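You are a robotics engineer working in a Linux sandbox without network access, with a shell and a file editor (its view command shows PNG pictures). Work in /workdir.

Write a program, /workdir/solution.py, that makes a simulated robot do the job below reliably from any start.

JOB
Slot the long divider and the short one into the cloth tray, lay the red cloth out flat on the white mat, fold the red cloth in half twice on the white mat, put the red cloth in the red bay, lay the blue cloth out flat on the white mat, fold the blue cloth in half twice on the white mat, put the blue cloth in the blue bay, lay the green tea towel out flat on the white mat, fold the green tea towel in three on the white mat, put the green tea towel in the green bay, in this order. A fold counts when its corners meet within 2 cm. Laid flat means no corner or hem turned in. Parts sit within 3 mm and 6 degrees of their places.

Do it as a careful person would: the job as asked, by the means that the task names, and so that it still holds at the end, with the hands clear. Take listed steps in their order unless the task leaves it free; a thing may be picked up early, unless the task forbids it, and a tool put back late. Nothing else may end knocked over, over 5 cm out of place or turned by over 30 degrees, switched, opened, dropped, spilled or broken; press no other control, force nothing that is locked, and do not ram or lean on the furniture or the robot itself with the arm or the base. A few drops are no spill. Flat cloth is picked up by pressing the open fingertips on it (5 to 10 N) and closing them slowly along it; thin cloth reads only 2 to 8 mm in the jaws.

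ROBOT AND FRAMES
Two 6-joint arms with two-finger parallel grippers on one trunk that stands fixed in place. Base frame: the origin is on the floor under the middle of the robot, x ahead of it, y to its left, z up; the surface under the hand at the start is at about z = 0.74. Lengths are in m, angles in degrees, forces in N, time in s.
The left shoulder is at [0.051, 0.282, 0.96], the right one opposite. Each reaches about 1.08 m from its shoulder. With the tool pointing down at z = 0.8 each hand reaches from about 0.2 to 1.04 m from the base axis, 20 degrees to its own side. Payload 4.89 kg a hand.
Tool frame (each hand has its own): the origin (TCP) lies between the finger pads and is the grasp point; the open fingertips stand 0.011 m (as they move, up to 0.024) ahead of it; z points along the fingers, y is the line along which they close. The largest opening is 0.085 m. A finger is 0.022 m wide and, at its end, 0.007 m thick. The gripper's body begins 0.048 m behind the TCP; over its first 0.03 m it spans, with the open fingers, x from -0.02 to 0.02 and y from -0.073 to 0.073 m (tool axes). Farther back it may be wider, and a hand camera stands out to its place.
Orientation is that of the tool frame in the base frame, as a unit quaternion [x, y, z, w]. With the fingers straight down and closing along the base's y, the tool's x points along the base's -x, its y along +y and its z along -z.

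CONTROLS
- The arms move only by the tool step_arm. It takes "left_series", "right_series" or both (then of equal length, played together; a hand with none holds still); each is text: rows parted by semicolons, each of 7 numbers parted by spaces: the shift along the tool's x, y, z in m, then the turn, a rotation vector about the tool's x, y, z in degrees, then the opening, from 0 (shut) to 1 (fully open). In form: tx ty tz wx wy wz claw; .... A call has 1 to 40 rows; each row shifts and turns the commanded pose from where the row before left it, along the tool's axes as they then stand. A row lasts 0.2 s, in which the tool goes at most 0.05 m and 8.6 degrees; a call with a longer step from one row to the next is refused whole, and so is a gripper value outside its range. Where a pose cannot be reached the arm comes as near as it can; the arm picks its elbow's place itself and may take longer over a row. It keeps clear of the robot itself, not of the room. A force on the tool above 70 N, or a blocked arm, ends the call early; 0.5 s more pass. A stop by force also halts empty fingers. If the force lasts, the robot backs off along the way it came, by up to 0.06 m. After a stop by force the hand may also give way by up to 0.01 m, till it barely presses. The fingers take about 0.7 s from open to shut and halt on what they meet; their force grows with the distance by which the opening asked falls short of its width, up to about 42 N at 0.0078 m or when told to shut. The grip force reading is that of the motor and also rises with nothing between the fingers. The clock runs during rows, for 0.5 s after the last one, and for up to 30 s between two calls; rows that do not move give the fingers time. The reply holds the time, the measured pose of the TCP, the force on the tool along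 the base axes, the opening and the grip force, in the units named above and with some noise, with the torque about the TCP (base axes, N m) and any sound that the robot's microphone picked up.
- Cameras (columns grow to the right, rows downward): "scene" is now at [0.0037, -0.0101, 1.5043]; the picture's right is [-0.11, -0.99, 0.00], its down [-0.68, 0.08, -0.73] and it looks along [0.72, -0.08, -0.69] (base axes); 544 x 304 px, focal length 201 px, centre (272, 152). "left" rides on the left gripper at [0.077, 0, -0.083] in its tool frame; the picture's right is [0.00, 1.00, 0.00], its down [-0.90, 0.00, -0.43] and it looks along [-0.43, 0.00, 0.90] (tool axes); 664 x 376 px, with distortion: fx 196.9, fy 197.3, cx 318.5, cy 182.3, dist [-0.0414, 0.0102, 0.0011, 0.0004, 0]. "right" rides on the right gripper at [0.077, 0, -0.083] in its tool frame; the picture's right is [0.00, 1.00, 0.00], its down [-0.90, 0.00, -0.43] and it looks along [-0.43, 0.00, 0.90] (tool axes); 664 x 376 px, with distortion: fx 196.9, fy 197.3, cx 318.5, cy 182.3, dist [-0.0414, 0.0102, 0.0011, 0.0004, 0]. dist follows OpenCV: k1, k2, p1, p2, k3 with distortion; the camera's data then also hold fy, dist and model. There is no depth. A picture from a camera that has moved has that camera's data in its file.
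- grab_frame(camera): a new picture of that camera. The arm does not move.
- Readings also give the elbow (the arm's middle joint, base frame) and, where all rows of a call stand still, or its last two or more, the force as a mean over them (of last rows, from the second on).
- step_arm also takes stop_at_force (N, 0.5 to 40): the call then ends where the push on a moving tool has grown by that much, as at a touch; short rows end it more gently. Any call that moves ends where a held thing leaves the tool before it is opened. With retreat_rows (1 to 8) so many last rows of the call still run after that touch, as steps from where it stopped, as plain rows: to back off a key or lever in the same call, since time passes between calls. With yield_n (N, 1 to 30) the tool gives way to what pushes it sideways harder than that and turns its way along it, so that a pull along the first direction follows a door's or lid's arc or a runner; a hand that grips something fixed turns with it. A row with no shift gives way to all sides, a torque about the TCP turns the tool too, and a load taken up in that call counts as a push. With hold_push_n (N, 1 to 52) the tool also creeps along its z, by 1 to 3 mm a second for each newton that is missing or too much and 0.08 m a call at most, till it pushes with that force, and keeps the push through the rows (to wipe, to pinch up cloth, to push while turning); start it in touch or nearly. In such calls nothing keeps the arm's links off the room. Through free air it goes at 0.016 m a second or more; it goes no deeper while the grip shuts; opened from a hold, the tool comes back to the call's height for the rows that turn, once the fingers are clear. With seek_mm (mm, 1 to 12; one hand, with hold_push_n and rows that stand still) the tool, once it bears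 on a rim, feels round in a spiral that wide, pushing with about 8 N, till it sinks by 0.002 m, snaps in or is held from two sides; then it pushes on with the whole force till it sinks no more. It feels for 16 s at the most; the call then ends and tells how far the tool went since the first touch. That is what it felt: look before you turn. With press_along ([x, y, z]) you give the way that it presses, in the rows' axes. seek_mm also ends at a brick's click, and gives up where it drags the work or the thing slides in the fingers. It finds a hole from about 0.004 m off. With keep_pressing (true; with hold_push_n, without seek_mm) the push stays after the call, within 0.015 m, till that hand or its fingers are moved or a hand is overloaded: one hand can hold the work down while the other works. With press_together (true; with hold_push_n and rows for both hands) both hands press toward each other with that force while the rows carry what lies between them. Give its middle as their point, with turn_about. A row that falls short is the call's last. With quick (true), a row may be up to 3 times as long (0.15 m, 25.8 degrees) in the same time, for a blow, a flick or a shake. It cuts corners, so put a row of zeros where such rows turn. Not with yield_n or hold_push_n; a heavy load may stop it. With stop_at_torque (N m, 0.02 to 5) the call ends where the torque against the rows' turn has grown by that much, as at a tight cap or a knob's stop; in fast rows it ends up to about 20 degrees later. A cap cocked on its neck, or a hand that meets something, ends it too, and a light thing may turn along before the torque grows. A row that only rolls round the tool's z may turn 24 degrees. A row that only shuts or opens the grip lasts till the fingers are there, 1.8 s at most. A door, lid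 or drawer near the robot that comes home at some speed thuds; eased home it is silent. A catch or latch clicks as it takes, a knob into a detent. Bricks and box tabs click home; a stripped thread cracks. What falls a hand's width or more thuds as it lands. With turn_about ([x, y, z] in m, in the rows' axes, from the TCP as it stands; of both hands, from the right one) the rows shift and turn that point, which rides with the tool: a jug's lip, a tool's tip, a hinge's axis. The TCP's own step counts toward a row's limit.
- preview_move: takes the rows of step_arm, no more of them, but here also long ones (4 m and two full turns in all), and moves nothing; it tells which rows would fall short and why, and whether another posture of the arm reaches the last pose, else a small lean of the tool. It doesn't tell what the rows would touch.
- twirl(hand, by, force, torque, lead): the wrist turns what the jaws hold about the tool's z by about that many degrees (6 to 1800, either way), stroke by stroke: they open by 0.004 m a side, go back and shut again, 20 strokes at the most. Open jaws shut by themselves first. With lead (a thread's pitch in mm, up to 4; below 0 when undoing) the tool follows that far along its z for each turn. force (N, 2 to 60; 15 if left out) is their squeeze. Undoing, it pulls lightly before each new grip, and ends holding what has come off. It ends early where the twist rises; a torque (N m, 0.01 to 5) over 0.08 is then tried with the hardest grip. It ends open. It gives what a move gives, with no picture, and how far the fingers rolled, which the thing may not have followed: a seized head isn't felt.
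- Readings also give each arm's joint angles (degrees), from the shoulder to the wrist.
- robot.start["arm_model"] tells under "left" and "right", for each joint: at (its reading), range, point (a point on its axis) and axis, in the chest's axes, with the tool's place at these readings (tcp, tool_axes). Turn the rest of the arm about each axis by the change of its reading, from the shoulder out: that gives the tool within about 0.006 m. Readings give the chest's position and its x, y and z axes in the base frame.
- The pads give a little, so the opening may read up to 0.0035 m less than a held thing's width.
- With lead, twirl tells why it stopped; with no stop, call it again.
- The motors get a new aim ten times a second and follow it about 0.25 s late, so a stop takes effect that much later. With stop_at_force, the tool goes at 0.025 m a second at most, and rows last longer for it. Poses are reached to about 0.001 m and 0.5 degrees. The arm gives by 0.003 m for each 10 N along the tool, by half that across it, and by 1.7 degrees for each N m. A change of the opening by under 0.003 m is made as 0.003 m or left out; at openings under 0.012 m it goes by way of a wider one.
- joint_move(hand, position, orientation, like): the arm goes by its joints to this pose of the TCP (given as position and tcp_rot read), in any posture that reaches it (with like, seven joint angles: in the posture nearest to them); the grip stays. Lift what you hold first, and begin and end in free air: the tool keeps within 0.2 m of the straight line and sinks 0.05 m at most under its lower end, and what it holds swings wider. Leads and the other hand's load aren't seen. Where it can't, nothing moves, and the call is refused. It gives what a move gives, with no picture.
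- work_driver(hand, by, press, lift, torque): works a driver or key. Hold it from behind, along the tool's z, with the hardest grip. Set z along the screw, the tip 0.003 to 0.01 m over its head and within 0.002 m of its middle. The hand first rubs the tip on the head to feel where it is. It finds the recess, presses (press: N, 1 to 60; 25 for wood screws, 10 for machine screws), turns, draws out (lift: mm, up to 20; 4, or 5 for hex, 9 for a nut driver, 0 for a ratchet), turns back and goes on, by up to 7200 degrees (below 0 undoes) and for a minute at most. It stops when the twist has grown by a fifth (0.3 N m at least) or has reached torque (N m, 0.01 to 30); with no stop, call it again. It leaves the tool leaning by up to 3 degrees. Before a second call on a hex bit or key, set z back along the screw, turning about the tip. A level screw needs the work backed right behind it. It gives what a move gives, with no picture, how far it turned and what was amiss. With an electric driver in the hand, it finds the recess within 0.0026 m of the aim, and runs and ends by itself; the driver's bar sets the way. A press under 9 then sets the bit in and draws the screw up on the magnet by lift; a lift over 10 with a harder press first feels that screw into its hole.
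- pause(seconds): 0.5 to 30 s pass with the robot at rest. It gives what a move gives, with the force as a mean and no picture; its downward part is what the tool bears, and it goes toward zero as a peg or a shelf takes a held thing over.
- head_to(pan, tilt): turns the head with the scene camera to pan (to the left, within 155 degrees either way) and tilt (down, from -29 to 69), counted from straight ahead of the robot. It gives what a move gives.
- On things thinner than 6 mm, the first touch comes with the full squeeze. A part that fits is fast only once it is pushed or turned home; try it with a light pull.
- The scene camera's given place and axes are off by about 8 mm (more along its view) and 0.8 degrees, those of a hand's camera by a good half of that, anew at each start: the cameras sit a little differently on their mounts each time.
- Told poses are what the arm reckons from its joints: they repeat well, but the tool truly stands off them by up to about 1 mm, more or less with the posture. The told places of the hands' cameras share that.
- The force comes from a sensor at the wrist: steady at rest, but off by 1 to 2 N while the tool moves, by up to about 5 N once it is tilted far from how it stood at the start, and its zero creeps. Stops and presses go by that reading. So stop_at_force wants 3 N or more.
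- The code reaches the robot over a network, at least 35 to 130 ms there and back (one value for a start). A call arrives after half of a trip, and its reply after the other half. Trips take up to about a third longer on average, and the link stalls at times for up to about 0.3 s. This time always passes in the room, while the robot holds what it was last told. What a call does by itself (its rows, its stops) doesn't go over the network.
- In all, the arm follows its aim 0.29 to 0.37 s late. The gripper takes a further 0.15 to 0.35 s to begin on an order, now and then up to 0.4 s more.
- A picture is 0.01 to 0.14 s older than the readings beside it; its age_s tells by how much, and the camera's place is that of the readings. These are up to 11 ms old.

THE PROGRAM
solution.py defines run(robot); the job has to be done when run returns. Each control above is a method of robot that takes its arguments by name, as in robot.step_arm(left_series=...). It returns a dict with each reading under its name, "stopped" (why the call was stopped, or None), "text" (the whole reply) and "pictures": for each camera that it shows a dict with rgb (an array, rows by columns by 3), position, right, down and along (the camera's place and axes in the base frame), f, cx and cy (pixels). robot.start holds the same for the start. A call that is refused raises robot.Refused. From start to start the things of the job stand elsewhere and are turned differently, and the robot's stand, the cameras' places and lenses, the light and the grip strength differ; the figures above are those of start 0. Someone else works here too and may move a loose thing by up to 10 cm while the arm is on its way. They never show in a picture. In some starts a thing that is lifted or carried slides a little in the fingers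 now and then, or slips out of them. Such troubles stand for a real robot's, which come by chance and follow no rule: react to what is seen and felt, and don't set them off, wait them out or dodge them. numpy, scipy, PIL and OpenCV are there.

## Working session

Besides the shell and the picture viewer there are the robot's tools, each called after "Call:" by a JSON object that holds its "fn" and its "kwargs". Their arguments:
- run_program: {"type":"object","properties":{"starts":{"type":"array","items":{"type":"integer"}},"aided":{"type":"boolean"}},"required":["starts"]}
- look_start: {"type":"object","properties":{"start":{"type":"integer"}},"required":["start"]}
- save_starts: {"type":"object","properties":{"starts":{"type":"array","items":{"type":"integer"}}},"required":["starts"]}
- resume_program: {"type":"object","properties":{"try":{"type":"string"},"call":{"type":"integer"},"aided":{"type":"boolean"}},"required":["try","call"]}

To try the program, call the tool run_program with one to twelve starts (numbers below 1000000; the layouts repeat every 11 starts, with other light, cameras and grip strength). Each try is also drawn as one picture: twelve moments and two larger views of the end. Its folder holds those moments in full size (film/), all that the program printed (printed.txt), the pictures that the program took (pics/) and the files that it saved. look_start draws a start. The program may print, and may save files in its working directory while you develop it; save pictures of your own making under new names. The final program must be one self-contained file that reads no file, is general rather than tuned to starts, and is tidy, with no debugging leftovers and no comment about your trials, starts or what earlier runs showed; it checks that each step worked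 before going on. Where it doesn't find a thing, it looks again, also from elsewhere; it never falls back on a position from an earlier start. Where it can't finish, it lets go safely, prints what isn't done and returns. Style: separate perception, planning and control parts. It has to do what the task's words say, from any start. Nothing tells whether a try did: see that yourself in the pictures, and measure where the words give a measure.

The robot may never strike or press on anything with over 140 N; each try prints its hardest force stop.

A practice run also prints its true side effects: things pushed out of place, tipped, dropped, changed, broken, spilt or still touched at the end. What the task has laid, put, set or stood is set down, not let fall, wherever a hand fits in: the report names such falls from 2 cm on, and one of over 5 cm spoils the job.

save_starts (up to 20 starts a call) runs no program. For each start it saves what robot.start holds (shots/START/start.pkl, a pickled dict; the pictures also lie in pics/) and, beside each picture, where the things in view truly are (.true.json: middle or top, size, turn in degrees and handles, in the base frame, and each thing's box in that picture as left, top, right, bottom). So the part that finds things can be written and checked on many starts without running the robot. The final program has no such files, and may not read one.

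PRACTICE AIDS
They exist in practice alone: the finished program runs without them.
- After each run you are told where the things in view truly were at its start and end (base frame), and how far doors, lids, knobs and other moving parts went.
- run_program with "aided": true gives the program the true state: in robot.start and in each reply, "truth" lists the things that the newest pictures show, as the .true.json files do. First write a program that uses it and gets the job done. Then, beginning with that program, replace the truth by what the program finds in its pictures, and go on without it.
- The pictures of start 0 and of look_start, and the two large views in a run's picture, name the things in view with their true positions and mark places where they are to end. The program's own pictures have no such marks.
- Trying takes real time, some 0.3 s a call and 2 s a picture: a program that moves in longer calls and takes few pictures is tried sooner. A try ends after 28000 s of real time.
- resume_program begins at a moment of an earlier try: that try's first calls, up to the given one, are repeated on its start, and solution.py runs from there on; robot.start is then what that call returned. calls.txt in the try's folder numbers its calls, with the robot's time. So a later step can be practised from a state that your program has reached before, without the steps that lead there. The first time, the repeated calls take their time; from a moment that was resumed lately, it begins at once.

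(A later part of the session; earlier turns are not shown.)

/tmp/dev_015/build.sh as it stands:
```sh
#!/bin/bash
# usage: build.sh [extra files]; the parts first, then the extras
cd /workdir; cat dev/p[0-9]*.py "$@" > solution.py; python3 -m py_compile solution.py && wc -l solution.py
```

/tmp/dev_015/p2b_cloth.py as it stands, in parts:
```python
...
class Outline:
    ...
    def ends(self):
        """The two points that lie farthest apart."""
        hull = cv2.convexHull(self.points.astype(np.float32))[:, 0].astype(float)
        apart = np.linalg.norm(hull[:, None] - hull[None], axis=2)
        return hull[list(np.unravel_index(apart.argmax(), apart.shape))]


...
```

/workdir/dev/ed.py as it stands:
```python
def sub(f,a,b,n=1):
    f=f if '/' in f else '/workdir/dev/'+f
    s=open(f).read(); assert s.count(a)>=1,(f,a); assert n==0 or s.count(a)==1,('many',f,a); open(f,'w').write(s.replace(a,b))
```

```bash
cd /workdir; cp solution.py bak/solution_054.py; cat > /tmp/m54.py <<'EOF'
import numpy as np, itertools
D={211:([[0.639,-0.406,0.749],[0.635,-0.408,0.753],[0.633,-0.409,0.752],[0.639,-0.412,0.749]],[[0.634,-0.562,0.747],[0.633,-0.566,0.754],[0.635,-0.564,0.759],[0.634,-0.562,0.745]],[[0.9,-0.425,0.758],[0.874,-0.663,0.76],[0.81,-0.675,0.755],[0.793,-0.431,0.757]]),
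212:([[0.639,-0.316,0.747],[0.64,-0.323,0.756],[0.642,-0.313,0.769],[0.637,-0.307,0.745]],[[0.629,-0.473,0.749],[0.632,-0.471,0.745],[0.633,-0.472,0.757],[0.639,-0.482,0.749]],[[0.792,-0.331,0.749],[0.801,-0.576,0.748],[0.893,-0.575,0.745],[0.903,-0.331,0.748]]),
213:([[0.639,-0.256,0.754],[0.645,-0.273,0.749],[0.628,-0.264,0.749],[0.628,-0.267,0.745]],[[0.63,-0.42,0.758],[0.634,-0.426,0.755],[0.633,-0.419,0.749],[0.633,-0.419,0.751]],[[0.892,-0.52,0.768],[0.9,-0.279,0.753],[0.793,-0.285,0.751],[0.82,-0.527,0.758]]),
214:([[0.642,-0.309,0.761],[0.635,-0.317,0.754],[0.637,-0.308,0.756],[0.637,-0.311,0.753]],[[0.632,-0.467,0.745],[0.631,-0.468,0.748],[0.633,-0.467,0.754],[0.643,-0.47,0.761]],[[0.88,-0.337,0.769],[0.896,-0.575,0.775],[0.82,-0.578,0.755],[0.809,-0.337,0.763]]),
216:([[0.633,-0.305,0.748],[0.632,-0.314,0.745],[0.643,-0.306,0.754],[0.631,-0.313,0.755]],[[0.635,-0.474,0.748],[0.637,-0.471,0.747],[0.638,-0.462,0.749],[0.64,-0.47,0.752]],[[0.905,-0.323,0.753],[0.912,-0.566,0.756],[0.808,-0.579,0.757],[0.792,-0.335,0.753]]),
217:([[0.636,-0.257,0.745],[0.636,-0.259,0.753],[0.629,-0.261,0.75],[0.638,-0.258,0.747]],[[0.629,-0.423,0.745],[0.633,-0.418,0.752],[0.632,-0.416,0.757],[0.633,-0.417,0.745]],[[0.808,-0.529,0.757],[0.796,-0.286,0.755],[0.903,-0.281,0.755],[0.888,-0.518,0.759]]),
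218:([[0.63,-0.614,0.752],[0.628,-0.615,0.749],[0.63,-0.604,0.751],[0.634,-0.603,0.751]],[[0.635,-0.77,0.767],[0.629,-0.773,0.761],[0.626,-0.768,0.751],[0.628,-0.784,0.745]],[[0.81,-0.87,0.757],[0.793,-0.637,0.768],[0.891,-0.624,0.747],[0.897,-0.856,0.757]]),
219:([[0.635,-0.306,0.755],[0.631,-0.31,0.751],[0.63,-0.306,0.75],[0.63,-0.309,0.748]],[[0.633,-0.473,0.755],[0.638,-0.472,0.764],[0.636,-0.464,0.745],[0.637,-0.468,0.747]],[[0.904,-0.331,0.751],[0.9,-0.561,0.755],[0.798,-0.574,0.759],[0.796,-0.332,0.753]]),
220:([[0.627,-0.32,0.745],[0.629,-0.313,0.745],[0.626,-0.315,0.749],[0.638,-0.315,0.753]],[[0.635,-0.467,0.747],[0.637,-0.465,0.746],[0.638,-0.465,0.745],[0.637,-0.468,0.751]],[[0.902,-0.577,0.758],[0.894,-0.338,0.762],[0.798,-0.331,0.758],[0.813,-0.574,0.759]])}
for s,(r,b,g) in D.items():
    o=[]
    for c in (r,b):
        c=np.array(c); o.append('%2d/%2d'%tuple(round(1000*max(np.linalg.norm((p-q)[:k]) for p,q in itertools.combinations(c,2))) for k in (2,3)))
    g=np.array(g); print(s,o,[round(1000*np.linalg.norm((g[i]-g[j])[:2])) for i,j in((0,3),(1,2))])
EOF
python3 /tmp/m54.py; for s in 210 211 212 213 214 215 216 217 218 219 220; do echo "-- $s"; cat runs/054_start$s/printed.txt; done; tail -75 runs/054_start215/calls.txt | cut -c1-220
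```

```text
211 [' 7/ 7', ' 4/14'] [107, 65]
212 ['16/25', '13/14'] [111, 92]
213 ['19/19', ' 7/10'] [72, 107]
214 ['11/13', '12/20'] [71, 76]
216 ['14/16', '12/12'] [114, 105]
217 [' 9/10', ' 8/14'] [81, 107]
218 ['13/14', '16/27'] [88, 99]
219 [' 6/ 9', ' 9/21'] [108, 103]
220 ['12/14', ' 4/ 7'] [89, 96]
-- 210
Stopped because the red cloth is caught in another cloth and does not come free. Not done: lay out, fold and stow the red cloth; lay out, fold and stow the blue cloth; lay out, fold and stow the green tea towel.
-- 211
-- 212
-- 213
-- 214
-- 215
Stopped because the red cloth is caught in another cloth and does not come free. Not done: lay out, fold and stow the red cloth; lay out, fold and stow the blue cloth; lay out, fold and stow the green tea towel.
-- 216
-- 217
-- 218
-- 219
-- 220
159 356.2 s step_arm
160 358.0 s step_arm
161 359.8 s step_arm
162 360.8 s step_arm
163 363.6 s step_arm
164 366.9 s step_arm
165 369.1 s step_arm
166 372.7 s step_arm
167 372.8 s grab_frame
168 373.0 s grab_frame
169 378.5 s step_arm
170 380.3 s step_arm
171 382.1 s step_arm
172 383.1 s step_arm
173 385.9 s step_arm
174 388.7 s step_arm
175 390.7 s step_arm
176 392.9 s step_arm
177 396.5 s step_arm
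178 396.6 s grab_frame
179 396.8 s grab_frame
180 400.0 s step_arm
181 404.1 s step_arm
182 405.9 s step_arm
183 409.5 s step_arm
184 412.5 s step_arm
185 417.9 s step_arm
186 420.3 s step_arm
187 423.9 s step_arm
188 424.1 s grab_frame
189 424.2 s grab_frame
190 429.4 s step_arm
191 431.2 s step_arm
192 432.2 s step_arm
193 435.1 s step_arm
194 440.9 s step_arm
195 443.1 s step_arm
196 446.7 s step_arm
197 446.9 s grab_frame
198 447.1 s grab_frame
199 449.6 s step_arm
200 449.8 s grab_frame
201 449.9 s grab_frame
202 453.8 s step_arm
203 455.6 s step_arm
204 457.4 s step_arm
205 459.2 s step_arm
206 461.0 s step_arm
207 462.1 s step_arm
208 464.9 s step_arm
209 468.5 s step_arm
210 471.4 s step_arm
211 473.8 s step_arm
212 473.9 s grab_frame
213 474.1 s grab_frame
214 478.1 s step_arm
215 479.9 s step_arm
216 481.7 s step_arm
217 483.5 s step_arm
218 485.3 s step_arm
219 486.3 s step_arm
220 489.2 s step_arm
221 492.8 s step_arm
222 496.0 s step_arm
223 498.4 s step_arm
224 498.6 s grab_frame
225 498.8 s grab_frame
226 504.6 s step_arm
227 506.4 s step_arm
228 508.3 s step_arm
229 509.3 s step_arm
230 512.1 s step_arm
231 515.7 s step_arm
232 517.9 s step_arm
233 522.3 s step_arm
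```

View /workdir/runs/054_start215/film.png

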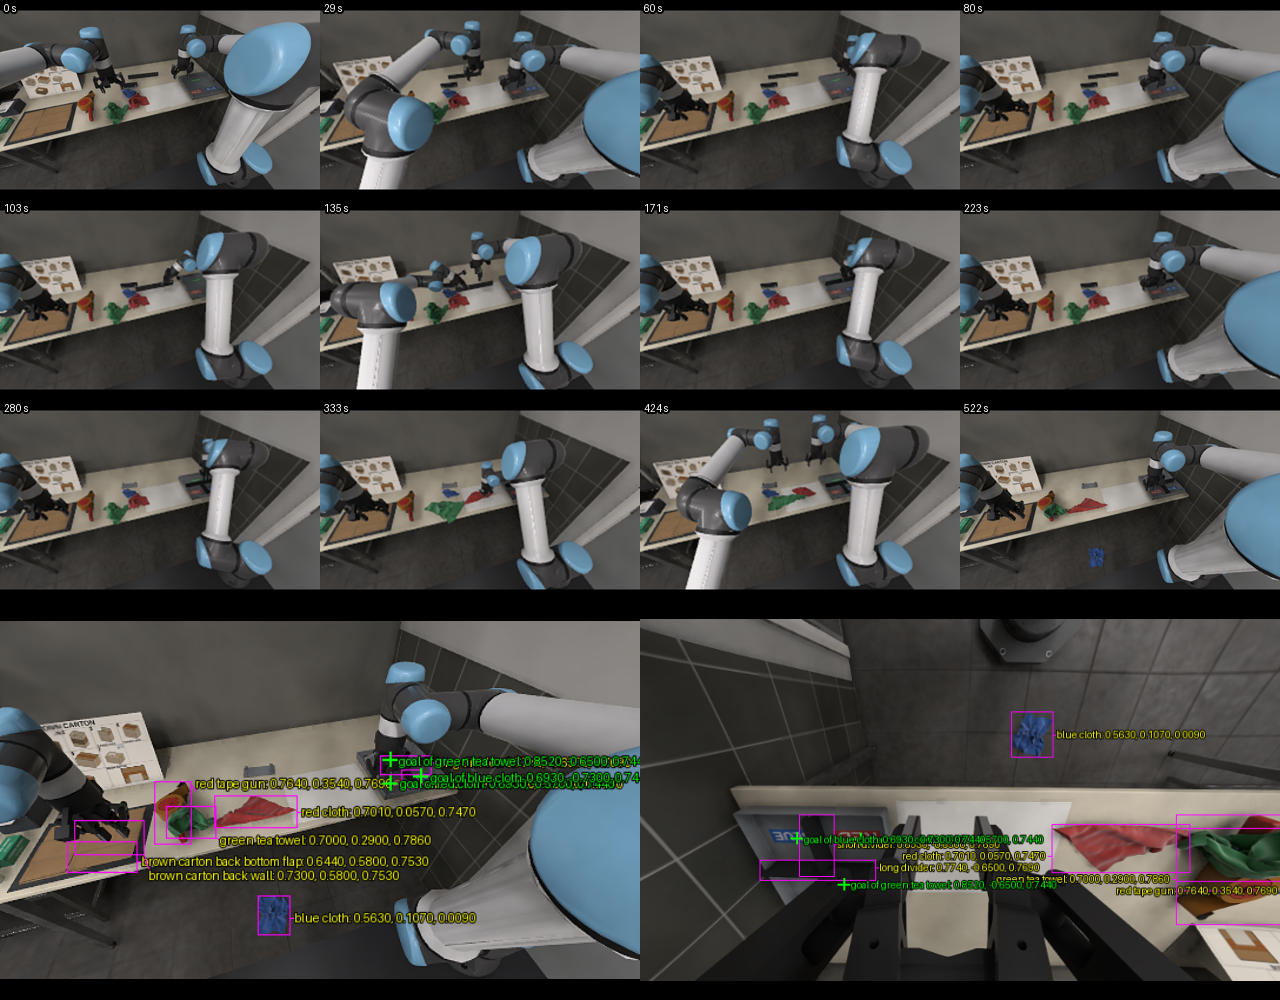

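```bash
cd /workdir; grep -n "caught\|Caught\|tangle" dev/p[0-9]*.py; ls runs/054_start215/film runs/054_start215/pics | head -120 | tr '\n' ' '
```

```text
dev/p2b_cloth.py:89:        """The corners, anticlockwise, of the smallest rectangle round the outline."""
dev/p2b_cloth.py:198:    """A place where a nearly flat cloth falls short of its rectangle by depth: a corner or hem is turned in, or pleated."""
dev/p2b_cloth.py:206:    """The flaws of a cloth that should lie as a rectangle of this size (long, short)."""
dev/p2b_cloth.py:223:    """Whether a cloth fills a rectangle of this size (long, short) into its corners and nothing sticks out by more than over."""
dev/p2d_parts.py:14:    """A flat rectangle of a thing, by its corners in the thing's own frame; its colour may also be "dark"."""
dev/p3c_moves.py:191:        """Courses that first drag a cloth level off the table's edge, which frees it where it is caught in the mat."""
dev/p3d_strategy.py:32:        self.missed = []        # where pinches have caught nothing since then
dev/p5_cloth.py:103:        """Scoops up an end and carries it to where its landing begins; False if it was not well caught or has slipped out."""
dev/p5_cloth.py:138:        """Feels down from a pose for cloth at an unknown height, pinches it up and lowers it at goal; False if it caught none."""
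dev/p5_cloth.py:144:        caught = self.holding([side])
dev/p5_cloth.py:145:        if caught:
dev/p5_cloth.py:149:        return caught
dev/p5_cloth.py:208:        """Whether another cloth lies where this one is worked, or touches it and so may be caught in it."""
dev/p5_cloth.py:233:                    raise Impasse(f"the {cloth.name} is caught in another cloth and does not come free")
runs/054_start215/film: 00_0s.png 01_29s.png 02_60s.png 03_80s.png 04_103s.png 05_135s.png 06_171s.png 07_223s.png 08_280s.png 09_333s.png 10_424s.png 11_522s.png  runs/054_start215/pics: 000_left.json 000_left.png 000_right.json 000_right.png 000_scene.json 000_scene.png 001_left.json 001_left.png 002_right.json 002_right.png 006_right.json 006_right.png 008_right.json 008_right.png 011_right.json 011_right.png 013_right.json 013_right.png 016_right.json 016_right.png 020_left.json 020_left.png 022_left.json 022_left.png 025_left.json 025_left.png 027_left.json 027_left.png 030_left.json 030_left.png 034_right.json 034_right.png 036_right.json 036_right.png 039_right.json 039_right.png 043_left.json 043_left.png 045_left.json 045_left.png 048_left.json 048_left.png 052_right.json 052_right.png 066_left.json 066_left.png 069_left.json 069_left.png 080_right.json 080_right.png 083_right.json 083_right.png 092_left.json 092_left.png 096_right.json 096_right.png 109_right.json 109_right.png 111_right.json 111_right.png 113_right.json 113_right.png 116_right.json 116_right.png 118_right.json 118_right.png 122_left.json 122_left.png 124_left.json 124_left.png 126_left.json 126_left.png 128_left.json 128_left.png 132_right.json 132_right.png 144_left.json 144_left.png 147_right.json 147_right.png 160_right.json 160_right.png 162_right.json 162_right.png 164_left.json 164_left.png 165_right.json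 165_right.png 176_left.json 176_left.png 177_right.json 177_right.png 187_left.json 187_left.png 188_right.json 188_right.png 190_left.json 190_left.png 191_right.json 191_right.png 202_left.json 202_left.png 203_right.json 203_right.png 214_left.json 
```

```bash
cd /workdir; sed -n 190,262p dev/p5_cloth.py; ls runs/054_start215/pics | grep png | tail -12; python3 - <<'EOF'
from PIL import Image, ImageDraw
import glob
fs=sorted(glob.glob('/workdir/runs/054_start215/pics/*_left.png'))[-6:]
W=Image.new('RGB',(664*2,376*3))
for i,f in enumerate(fs):
    im=Image.open(f).convert('RGB'); ImageDraw.Draw(im).text((5,5),f.split('/')[-1],fill='yellow'); W.paste(im,(664*(i%2),376*(i//2)))
W.save('/tmp/m215.png')
S=[211,212,213,214,216,217,218,219,220]
W=Image.new('RGB',(1500,1080))
for i,s in enumerate(S):
    f=sorted(glob.glob(f'/workdir/runs/054_start{s}/pics/*_right.png'))[-1]
    im=Image.open(f).convert('RGB').crop((160,20,480,250)).resize((500,360),Image.LANCZOS); ImageDraw.Draw(im).text((5,5),str(s),fill='yellow'); W.paste(im,(500*(i%3),360*(i//3)))
W.save('/tmp/ends.png')
EOF
```

```text
    def find(self, cloth, layers=1):
        """The outline of a cloth, looked for where it is expected, then round the mat, and at last in the tray."""
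        places = [self.bench.mat + shift for shift in ([0, 0.32], [0, 0], [0, 0.5], [0.18, 0.15])]
        for at in places if self.expected is None else [self.expected] + places:
            for _ in range(3):
                self.view(at)
                outline = self.outline_of(cloth, at, layers)
                if outline is None or (outline.whole and length(outline.centre - at) < 0.13):
                    break
                at = np.maximum(outline.centre, [self.bench.edge_x + 0.08, -np.inf])
            if outline:
                self.outline, self.expected = outline, np.maximum(outline.centre, [self.bench.edge_x + 0.08, -np.inf])
                return outline
        self.fetch_from_tray(cloth)
        raise Setback(f"the {cloth.name} was not found")

    def in_the_way(self, cloth, outline, other):
        """Whether another cloth lies where this one is worked, or touches it and so may be caught in it."""
        inside = abs(self.bench.local(other.points) - self.bench.local(self.planner.place_for(cloth))) < np.flip(cloth.size) / 2
        touching = min(length(point - outline.nearest(point)) for point in other.points[::4]) < 0.008
        return touching or inside.all(axis=1).any()

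    def make_room(self, cloth, outline, others):
        """Takes another cloth that is in the way off to the left; returns whether there was one."""
        for name, other in others.items():
            park = self.bench.mat + [-0.04, 0.33 if name == self.waiting[1].name and len(others) > 1 else 0.44]
            plan = self.in_the_way(cloth, outline, other) and self.planner.parting(outline, other, park)
            if plan:
                self.work.part(*plan)
                return True
        return False

    def spread(self, cloth):
        """Lays a cloth out flat on the mat; returns its outline."""
        spreading, partings = Spreading(self.planner, cloth, self.chance), 0
        while self.rounds < ROUNDS:
            self.rounds += 1
            outline = self.find(cloth)
            others = {c.name: seen for c in self.waiting if c is not cloth and (seen := self.outline_of(c, outline.centre))}
            if spreading.set_down and self.make_room(cloth, outline, others):
                partings += 1
                if partings > 3:
                    raise Impasse(f"the {cloth.name} is caught in another cloth and does not come free")
                continue
            step = spreading.next_step(outline, [self.tray, *others.values()])
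            if step is None:
                return outline
            if isinstance(step, Comb):
                self.work.comb(step)
                continue
            if isinstance(step, Slide):
                self.work.slide(step)
            elif isinstance(step, Turnover):
                self.turn_over(cloth, outline, step.facing)
            else:
                outcome = self.work.lift_and_lay(step, self.planner.widest(step, cloth.size[0] - 0.02))
                spreading.lifted(step, outcome)
                if not outcome.set_down:
                    continue
                partings = 0
            self.expected = self.planner.spreading_place(cloth)
        raise Setback(f"the {cloth.name} does not come to lie flat")

    def draw_in(self, cloth, outline, shape):
        """Slides a cloth that hangs over the table's edge back on to the mat; returns its outline."""
        if outline.points[:, 0].min() < self.bench.edge_x:
            corners = outline.quad()
            if slide := self.planner.sliding(outline.centre, corners, [Step(outline.centre + [0.06, 0], 0.0)], shape.layers):
                self.work.slide(slide)
                self.expected = slide.end
                return self.find(cloth, shape.layers)
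        return outline
214_left.png
215_right.png
226_left.png
227_right.png
236_left.png
237_right.png
239_left.png
240_right.png
252_left.png
253_right.png
265_left.png
266_right.png
```

View /tmp/m215.png

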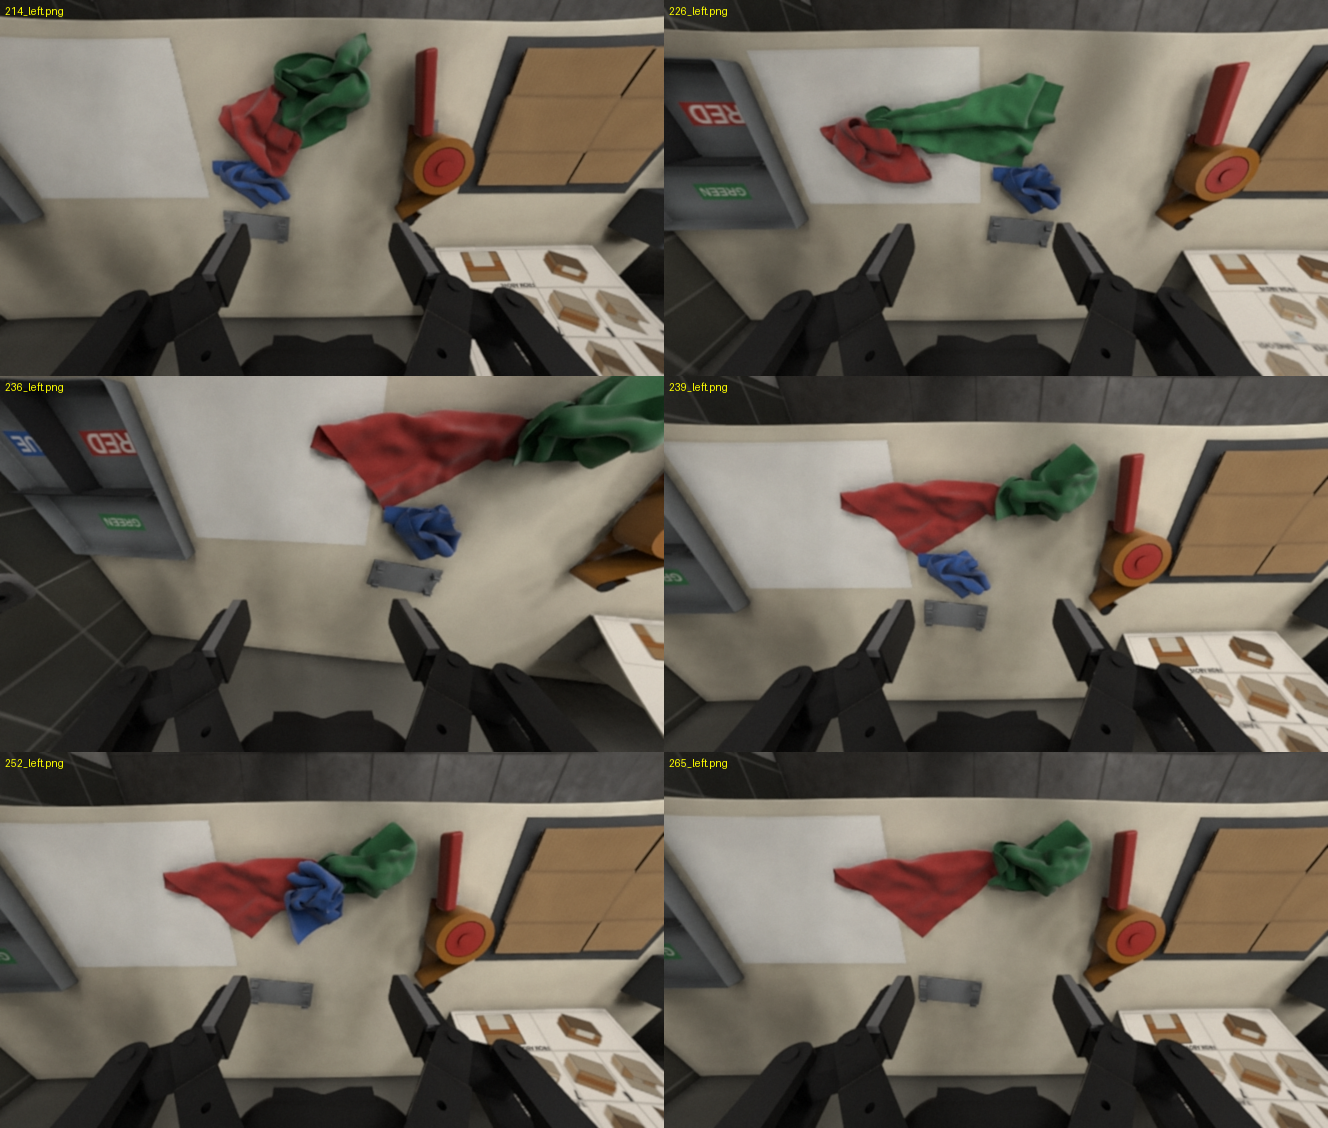

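View /tmp/ends.png

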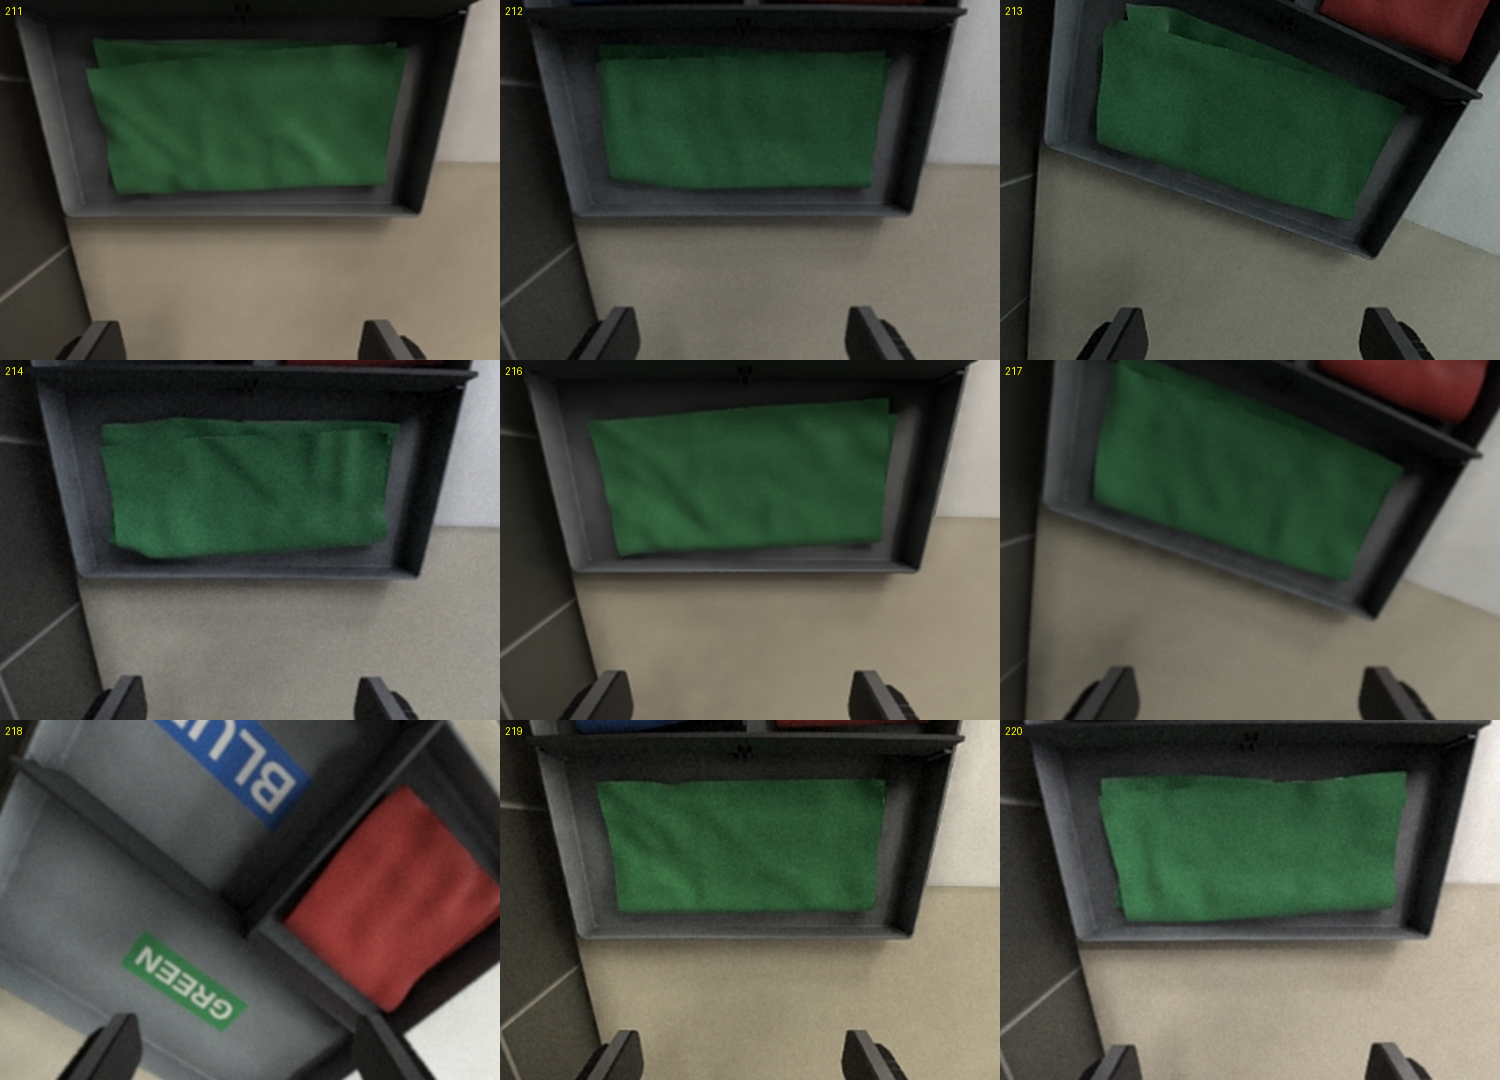

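```bash
cd /workdir; grep -n "def part\b" -A24 dev/p5_cloth.py; grep -n "def parting" -A24 dev/p3c_moves.py; grep -n "waiting" dev/p[0-9]*.py; for d in runs/053_start*; do echo "$d: $(grep -ci 'part(\|parting\| part ' $d/log.txt)"; done; grep -i "part" runs/053_start204/log.txt | head -20; python3 --version
```

```text
80:    def part(self, move, pin):
81-        """Takes a cloth along a course while the other hand presses down at pin."""
82-        if self.pinch(move, pin):
83-            self.follow(move.rig.path(move.course.rise + move.course.fall), 0.12)
84-        self.let_go([*move.rig.spots, *pin], 0.4)
85-
86-    def scoop(self, move, layers, surplus):
87-        """Shuts the jaws on an end that juts out over the table's edge; returns whether they read its layers, or at most surplus more."""
88-        hands, sides = self.hands, list(move.approach[0])
89-        if len(sides) == 1:
90-            self.mover.rest(other_side(*sides))
91-        self.mover.go(move.approach[0], **claws(sides, SCOOP_CLAW))
92-        hands.move(*move.approach[1:-1], dict(move.approach[-1], speed=0.1), dict(rows=1))
93-        if any(length(hands.pose(side).p - pose.p) > 0.004 for side, pose in move.approach[-1].items()):
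94-            return False
95-        narrowed, stroked, shut = move.stroke
96-        legs = [dict(poses, speed=0.05) for poses in move.scoop] + [dict(narrowed, **claws(sides, STROKE_CLAW), rows=6)]
97-        for side in sides[::-1] if length(stroked["right"].p - narrowed["right"].p) > 0.001 else ():     # one holds, the other strokes
98-            legs += [{side + "_claw": STROKE_CLAW, other_side(side) + "_claw": 0.0}, dict(rows=6), {side: stroked[side], "speed": 0.03}, {}]
99-        hands.move(*legs, dict(shut, **claws(sides, 0.0), rows=2), dict(rows=4))
100-        return self.holding(sides, READINGS[layers][0], READINGS[layers][1] + surplus)
101-
102-    def take_end(self, move, layers, surplus):
103-        """Scoops up an end and carries it to where its landing begins; False if it was not well caught or has slipped out."""
104-        hands, sides = self.hands, list(move.approach[0])
317:    def parting(self, outline, other, park):
318-        """(Move, pin) for one hand to take another cloth off towards park while the other holds this one down, or None."""
319-        bench, grips, pins = self.bench, other.inner(0.02), outline.inner(0.018)
320-        gaps = np.array([length(place - outline.nearest(place)) for place in grips])
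321-        place = grips[np.argmin(abs(gaps - 0.045) + 0.1 * np.linalg.norm(grips - outline.centre, axis=1))]
322-        away = unit(park - outline.nearest(place))
323-        goal = place + away * max(0.13, (park - place) @ away)
324-        hold = Hold("corner", (place,), -away, 0.1, CORNER_PINCH)
325-        course = Course(0.0, [Step(place + 0.06 * away, bench.mat_z + 0.06)],
326-                        carried(place + 0.06 * away, goal, bench.mat_z + 0.14, 0.0) + [Step(goal, bench.mat_z + 0.045)])
327-        for apart, side in itertools.product((0.13, 0.16, 0.2), SIDES):
328-            pin = pins[np.argmin(abs(np.linalg.norm(pins - place, axis=1) - apart) + 0.3 * (pins - place) @ away)]
329-            holding = self.pressing_poses(other_side(side), pin, dict.fromkeys(range(0, 360, 45), 0.0), [0 * away, 20 * away])
330-            for (_, spot, posture), (_, pose, held) in itertools.product(self.pinch_poses(side, place, hold)[:20], holding):
331-                rig = Rig(self.reach, {side: spot})
332-                path = gap_between(posture, held) > 0.025 and rig.path(course.rise + course.fall)
333-                if path and all(self.reach.apart({**poses, other_side(side): pose}) > 0.02 for poses in path):
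334-                    return Move(hold, rig, course, 0.0), {other_side(side): pose}
335-        return None
336-
337-    def over_tray(self, outline, tray):
338-        """Poses of the right hand, its fingertips level, over that part of a cloth on the tray which lies farthest from the walls."""
339-        places = outline.inner(0.02)
340-        x, y, _ = (tray.inverse() @ np.c_[places, np.zeros(len(places))]).T
341-        free = np.minimum.reduce([abs(x), abs(np.maximum(abs(x), abs(y)) - TRAY_HALF), np.where(x < 0, abs(y), 1.0)])
dev/p5_cloth.py:163:        self.waiting = list(CLOTHS)     # the cloths that are not yet in their bays
dev/p5_cloth.py:216:            park = self.bench.mat + [-0.04, 0.33 if name == self.waiting[1].name and len(others) > 1 else 0.44]
dev/p5_cloth.py:229:            others = {c.name: seen for c in self.waiting if c is not cloth and (seen := self.outline_of(c, outline.centre))}
dev/p5_cloth.py:355:            self.tray.look([c.colour for c in self.waiting])
dev/p5_cloth.py:378:                return self.waiting.remove(cloth)
runs/053_start196: 2
runs/053_start197: 0
runs/053_start200: 0
runs/053_start201: 0
runs/053_start202: 0
runs/053_start203: 0
runs/053_start204: 18
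runs/053_start205: 0
runs/053_start206: 0
runs/053_start207: 2
runs/053_start208: 0
runs/053_start209: 0
  PLAN part corner ['left'] cost 0.0 pitch [10] end [0.656 0.164] 0
  PLAN part corner ['left'] cost 0.0 pitch [0] end [0.723 0.083] 0
  PLAN part corner ['left'] cost 0.0 pitch [0] end [0.656 0.166] 0
  PLAN part corner ['left'] cost 0.0 pitch [0] end [0.698 0.159] 0
  PLAN part corner ['left'] cost 0.0 pitch [0] end [0.66  0.122] 0
  PLAN part corner ['left'] cost 0.0 pitch [0] end [0.681 0.188] 0
  PLAN part corner ['left'] cost 0.0 pitch [0] end [0.691 0.159] 0
  PLAN part corner ['left'] cost 0.0 pitch [0] end [0.74  0.268] 0
  PLAN part corner ['left'] cost 0.0 pitch [0] end [0.696 0.16 ] 0
  PLAN part corner ['left'] cost 0.0 pitch [0] end [0.699 0.189] 0
  PLAN part corner ['left'] cost 0.0 pitch [0] end [0.735 0.17 ] 0
  PLAN part corner ['left'] cost 0.0 pitch [0] end [0.714 0.21 ] 0
  PLAN part corner ['left'] cost 0.0 pitch [0] end [0.716 0.163] 0
  PLAN part corner ['left'] cost 0.0 pitch [0] end [0.678 0.24 ] 0
  PLAN part corner ['left'] cost 0.0 pitch [0] end [0.769 0.153] 0
  PLAN part corner ['left'] cost 0.0 pitch [0] end [0.721 0.192] 0
  PLAN part corner ['left'] cost 0.0 pitch [0] end [0.766 0.084] 0
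  PLAN part corner ['left'] cost 0.0 pitch [0] end [0.66  0.098] 0
Python 3.13.15
```

View /workdir/runs/054_start218/film.png

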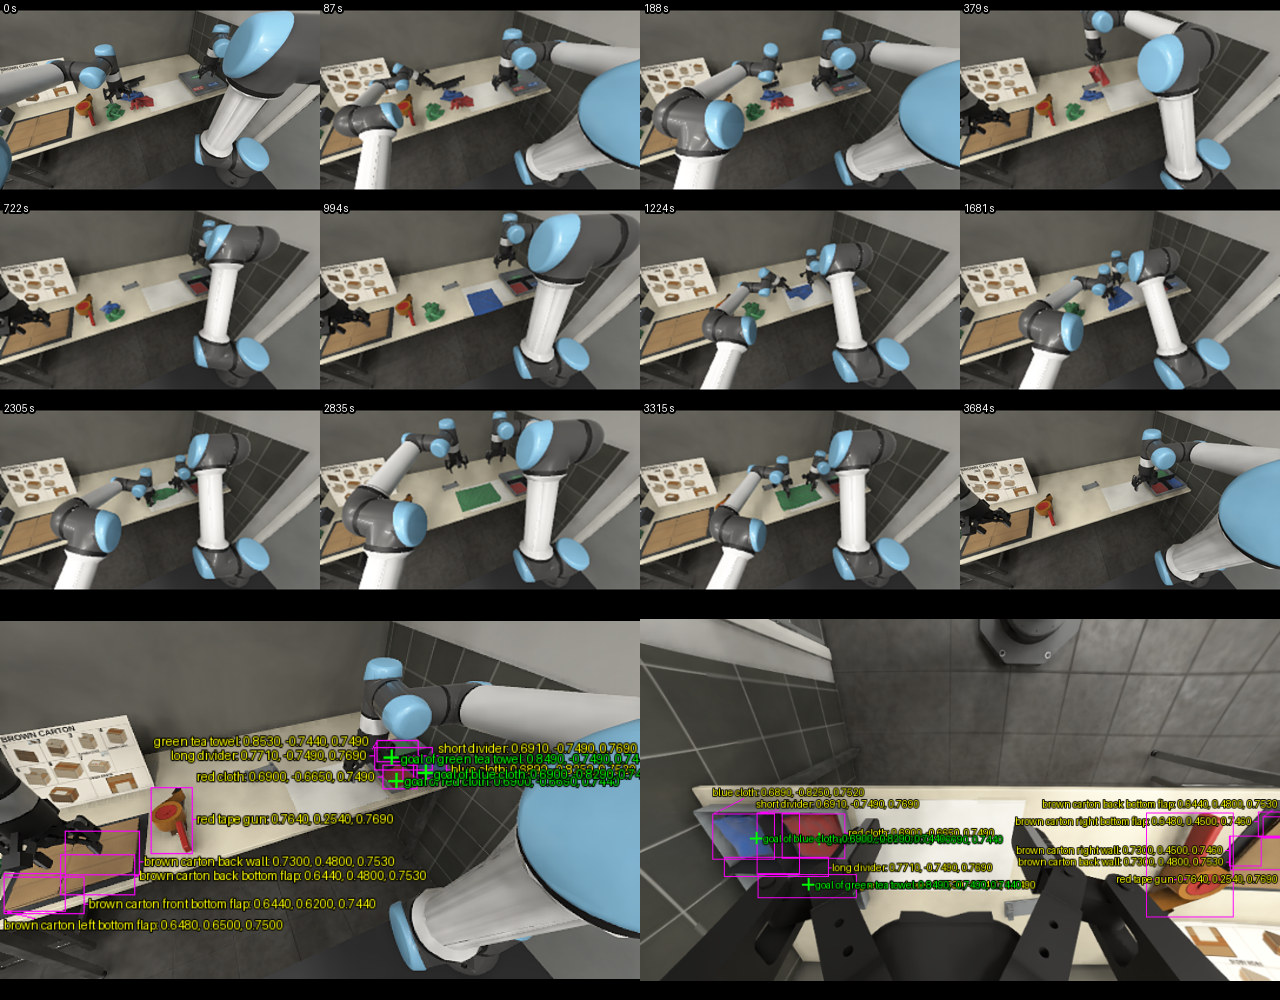

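```bash
cd /workdir; grep -h "PLAN part" runs/053_start196/log.txt runs/053_start207/log.txt; grep -h -B3 -A3 "PLAN part" runs/053_start207/log.txt | cut -c1-170 | head -30; grep -n "edge_x *=" dev/p[0-9]*.py
cat > /tmp/e2.py <<'EOF'
exec(open('/workdir/dev/ed.py').read())
sub('dev/p3c_moves.py','''        goal = place + away * max(0.13, (park - place) @ away)
''','''        goal = np.clip(place + away * max(0.13, (park - place) @ away), park - [0.05, 0.1], park + [0.1, 0.04])   # well on the table
''')
sub('dev/p5_cloth.py','''        """Takes another cloth that is in the way off to the left; returns whether there was one."""
        for name, other in others.items():
''','''        """Takes another cloth that is in the way off to the left, first the one that goes farthest; returns whether there was one."""
        for name, other in reversed(list(others.items())):
''')
EOF
python3 /tmp/e2.py; dev/build.sh; python3 /tmp/lint.py; diff bak/solution_054.py solution.py
```

```text
  PLAN part corner ['left'] cost 0.0 pitch [10] end [0.727 0.07 ] 0
  PLAN part corner ['left'] cost 0.0 pitch [30] end [0.668 0.058] 0
  PLAN part corner ['left'] cost 0.0 pitch [10] end [0.721 0.069] 0
  PLAN part corner ['left'] cost 0.0 pitch [0] end [0.658 0.071] 0
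[158] grab_frame left 1s t=340.6  
[159] grab_frame right 1s t=340.6  
  VIEW red None 0.70 at [-16, 96] box [237, 226] n 88 -2  T810
  PLAN part corner ['left'] cost 0.0 pitch [10] end [0.721 0.069] 0
[160] step_arm  10s t=345.4 l:[ 0.809 -0.15   0.776] o=0.038 F=[0.5, -0.1, -2.8] r:[ 0.82  -0.28   0.778] o=0.0383 F=[-0.3, -0.1, 0.1]  
[161] step_arm  9s t=347.2 l:[ 0.809 -0.151  0.769] o=0.0389 F=[0.0, 0.0, 8.3] r:[ 0.82  -0.28   0.766] o=0.0383 F=[0.0, 0.0, 0.2]  
[162] step_arm  8s t=348.9 l:[ 0.809 -0.151  0.769] o=0.0389 F=[-0.4, -0.2, 8.6] r:[ 0.82  -0.28   0.766] o=0.0383 F=[0.2, 0.1, 1.6]  
--
[415] grab_frame left 1s t=1007.8  
[416] grab_frame right 1s t=1007.8  
  VIEW blue None 0.98 at [0, 58] box [250, 243] n 17 -1  T3431
  PLAN part corner ['left'] cost 0.0 pitch [0] end [0.658 0.071] 0
[417] step_arm  9s t=1013.6 l:[ 0.573 -0.3    0.774] o=0.0383 F=[0.0, -0.7, -1.6] r:[ 0.637 -0.414  0.779] o=0.038 F=[0.4, -0.2, -1.0]  
[418] step_arm  6s t=1015.3 l:[ 0.573 -0.301  0.768] o=0.0393 F=[0.5, 0.1, 7.3] r:[ 0.637 -0.416  0.769] o=0.0393 F=[0.9, -0.5, 3.1]  
[419] step_arm  3s t=1016.3 r:[ 0.637 -0.416  0.766] o=0.0396 F=[1.1, -0.7, 3.3]  
2910 solution.py
long lines 0 140
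1691c1691
<         goal = place + away * max(0.13, (park - place) @ away)
---
>         goal = np.clip(place + away * max(0.13, (park - place) @ away), park - [0.05, 0.1], park + [0.1, 0.04])   # well on the table
2707,2708c2707,2708
<         """Takes another cloth that is in the way off to the left; returns whether there was one."""
<         for name, other in others.items():
---
>         """Takes another cloth that is in the way off to the left, first the one that goes farthest; returns whether there was one."""
>         for name, other in reversed(list(others.items())):
```

Call:
{"fn": "run_program", "kwargs": {"starts": [210,215], "aided": false}}

```text
start 210: the program ran to its end; ended at 399 s after 188 calls; force stops 1, the hardest at 70 N; side effects: none; picture: runs/055_start210/film.png
truly, at the start (base frame, m): long divider middle [1.021, 0.113, 0.771], turned -82.0 degrees; short divider middle [0.978, 0.106, 0.771], turned -82.0 degrees; red cloth middle [0.719, 0.118, 0.759], its own corners [[0.671, 0.212, 0.747], [0.681, 0.101, 0.744], [0.679, 0.032, 0.743], [0.71, 0.114, 0.79]], 24% lying open; white mat top [0.74, -0.13, 0.742], turned -90.0 degrees; red bay top [0.692, -0.42, 0.744], turned -90.0 degrees; blue cloth middle [0.812, 0.142, 0.76], its own corners [[0.848, 0.126, 0.741], [0.782, 0.069, 0.741], [0.808, 0.177, 0.77], [0.82, 0.241, 0.741]], 23% lying open; blue bay top [0.692, -0.58, 0.744], turned -90.0 degrees; green tea towel middle [0.673, 0.311, 0.755], its own corners [[0.715, 0.423, 0.741], [0.723, 0.301, 0.741], [0.711, 0.246, 0.741], [0.576, 0.334, 0.741]], 32% lying open; green bay top [0.851, -0.5, 0.744], turned -90.0 degrees
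truly, at the end (base frame, m): long divider middle [0.774, -0.499, 0.769], turned 90.0 degrees; short divider middle [0.693, -0.499, 0.769], turned 0.0 degrees; red cloth middle [0.697, 0.134, 0.745], its own corners [[0.708, 0.307, 0.768], [0.708, 0.117, 0.744], [0.64, -0.031, 0.755], [0.727, 0.092, 0.741]], 52% lying open; white mat top [0.74, -0.13, 0.742], turned -90.0 degrees; red bay top [0.692, -0.419, 0.744], turned -90.0 degrees; blue cloth middle [0.707, 0.223, 0.766], its own corners [[0.748, 0.204, 0.777], [0.707, 0.22, 0.748], [0.709, 0.254, 0.787], [0.694, 0.271, 0.749]], 17% lying open; blue bay top [0.692, -0.579, 0.744], turned -90.0 degrees; green tea towel middle [0.718, 0.349, 0.758], its own corners [[0.768, 0.411, 0.741], [0.729, 0.266, 0.744], [0.75, 0.335, 0.764], [0.714, 0.383, 0.773]], 17% lying open; green bay top [0.851, -0.499, 0.744], turned -90.0 degrees; cloth tray middle [0.77, -0.499, 0.757], turned -90.0 degrees; red tape gun middle [0.764, 0.504, 0.769], turned 10.0 degrees
truly, parts that move: brown carton right wall turns from 90 (shut) to 0 (open) degrees: 2 at the start, 2 to 2 on the way, 2 at the end; brown carton back wall turns from 90 (shut) to 0 (open) degrees: 178 at the start, 178 to 178 on the way, 178 at the end; brown carton back bottom flap turns from 90 (shut) to 0 (open) degrees: 0 at the start, 0 to 0 on the way, 0 at the end; brown carton back top flap turns from 90 (shut) to 0 (open) degrees: 0 at the start, 0 to 0 on the way, 0 at the end; brown carton right bottom flap turns from 90 (shut) to 0 (open) degrees: -0 at the start, -0 to -0 on the way, -0 at the end; brown carton right top flap turns from 90 (shut) to 0 (open) degrees: -0 at the start, -0 to -0 on the way, -0 at the end
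Stopped because the red cloth is caught in another cloth and does not come free. Not done: lay out, fold and stow the red cloth; lay out, fold and stow the blue cloth; lay out, fold and stow the green tea towel.

start 215: the program ran to its end; ended at 786 s after 350 calls; force stops 0; side effects: none; picture: runs/055_start215/film.png
truly, at the start (base frame, m): long divider middle [1.056, -0.154, 0.765], turned 84.0 degrees; short divider middle [0.937, 0.006, 0.771], turned -97.0 degrees; red cloth middle [0.71, -0.022, 0.757], its own corners [[0.688, 0.043, 0.741], [0.663, -0.018, 0.741], [0.669, -0.131, 0.743], [0.793, -0.049, 0.747]], 33% lying open; white mat top [0.74, -0.28, 0.742], turned -90.0 degrees; red bay top [0.692, -0.57, 0.744], turned -90.0 degrees; blue cloth middle [0.834, 0.011, 0.757], its own corners [[0.847, -0.012, 0.741], [0.799, -0.065, 0.75], [0.886, 0.043, 0.766], [0.883, 0.047, 0.741]], 18% lying open; blue bay top [0.692, -0.73, 0.744], turned -90.0 degrees; green tea towel middle [0.674, 0.149, 0.757], its own corners [[0.725, 0.248, 0.741], [0.712, 0.147, 0.741], [0.717, 0.071, 0.746], [0.559, 0.171, 0.739]], 30% lying open; green bay top [0.851, -0.65, 0.744], turned -90.0 degrees; cloth tray middle [0.77, -0.65, 0.757], turned -90.0 degrees
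truly, at the end (base frame, m): long divider middle [0.775, -0.65, 0.769], turned 90.0 degrees; short divider middle [0.693, -0.65, 0.769], turned 180.0 degrees; red cloth middle [0.693, 0.034, 0.748], its own corners [[0.713, 0.179, 0.772], [0.571, 0.004, 0.749], [0.732, -0.132, 0.755], [0.726, 0.042, 0.743]], 52% lying open; white mat top [0.74, -0.28, 0.742], turned -90.0 degrees; red bay top [0.693, -0.57, 0.744], turned -90.0 degrees; blue cloth middle [0.834, 0.011, 0.757], its own corners [[0.847, -0.012, 0.741], [0.799, -0.065, 0.75], [0.885, 0.043, 0.765], [0.883, 0.047, 0.741]], 18% lying open; blue bay top [0.693, -0.73, 0.744], turned -90.0 degrees; green tea towel middle [0.74, 0.195, 0.759], its own corners [[0.789, 0.185, 0.741], [0.686, 0.11, 0.741], [0.702, 0.157, 0.746], [0.676, 0.2, 0.741]], 18% lying open; brown carton right bottom flap middle [0.648, 0.55, 0.746], turned to -0.0 degrees (shut 90.0, open 0.0); brown carton back bottom flap middle [0.644, 0.58, 0.753], turned to 0.0 degrees (shut 90.0, open 0.0); red tape gun middle [0.764, 0.354, 0.769], turned 10.0 degrees; brown carton right wall middle [0.73, 0.55, 0.746], turned to 2.0 degrees (shut 90.0, open 0.0); brown carton back wall middle [0.73, 0.58, 0.753], turned to 178.0 degrees (shut 90.0, open 0.0)
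truly, parts that move: brown carton right bottom flap turns from 90 (shut) to 0 (open) degrees: -0 at the start, -0 to -0 on the way, -0 at the end; brown carton back bottom flap turns from 90 (shut) to 0 (open) degrees: 0 at the start, 0 to 0 on the way, 0 at the end; brown carton right wall turns from 90 (shut) to 0 (open) degrees: 2 at the start, 2 to 2 on the way, 2 at the end; brown carton back wall turns from 90 (shut) to 0 (open) degrees: 178 at the start, 178 to 178 on the way, 178 at the end; brown carton back top flap turns from 90 (shut) to 0 (open) degrees: 0 at the start, 0 to 0 on the way, 0 at the end; brown carton right top flap turns from 90 (shut) to 0 (open) degrees: -0 at the start, -0 to -0 on the way, -0 at the end
Stopped because the red cloth is caught in another cloth and does not come free. Not done: lay out, fold and stow the red cloth; lay out, fold and stow the blue cloth; lay out, fold and stow the green tea towel.
```

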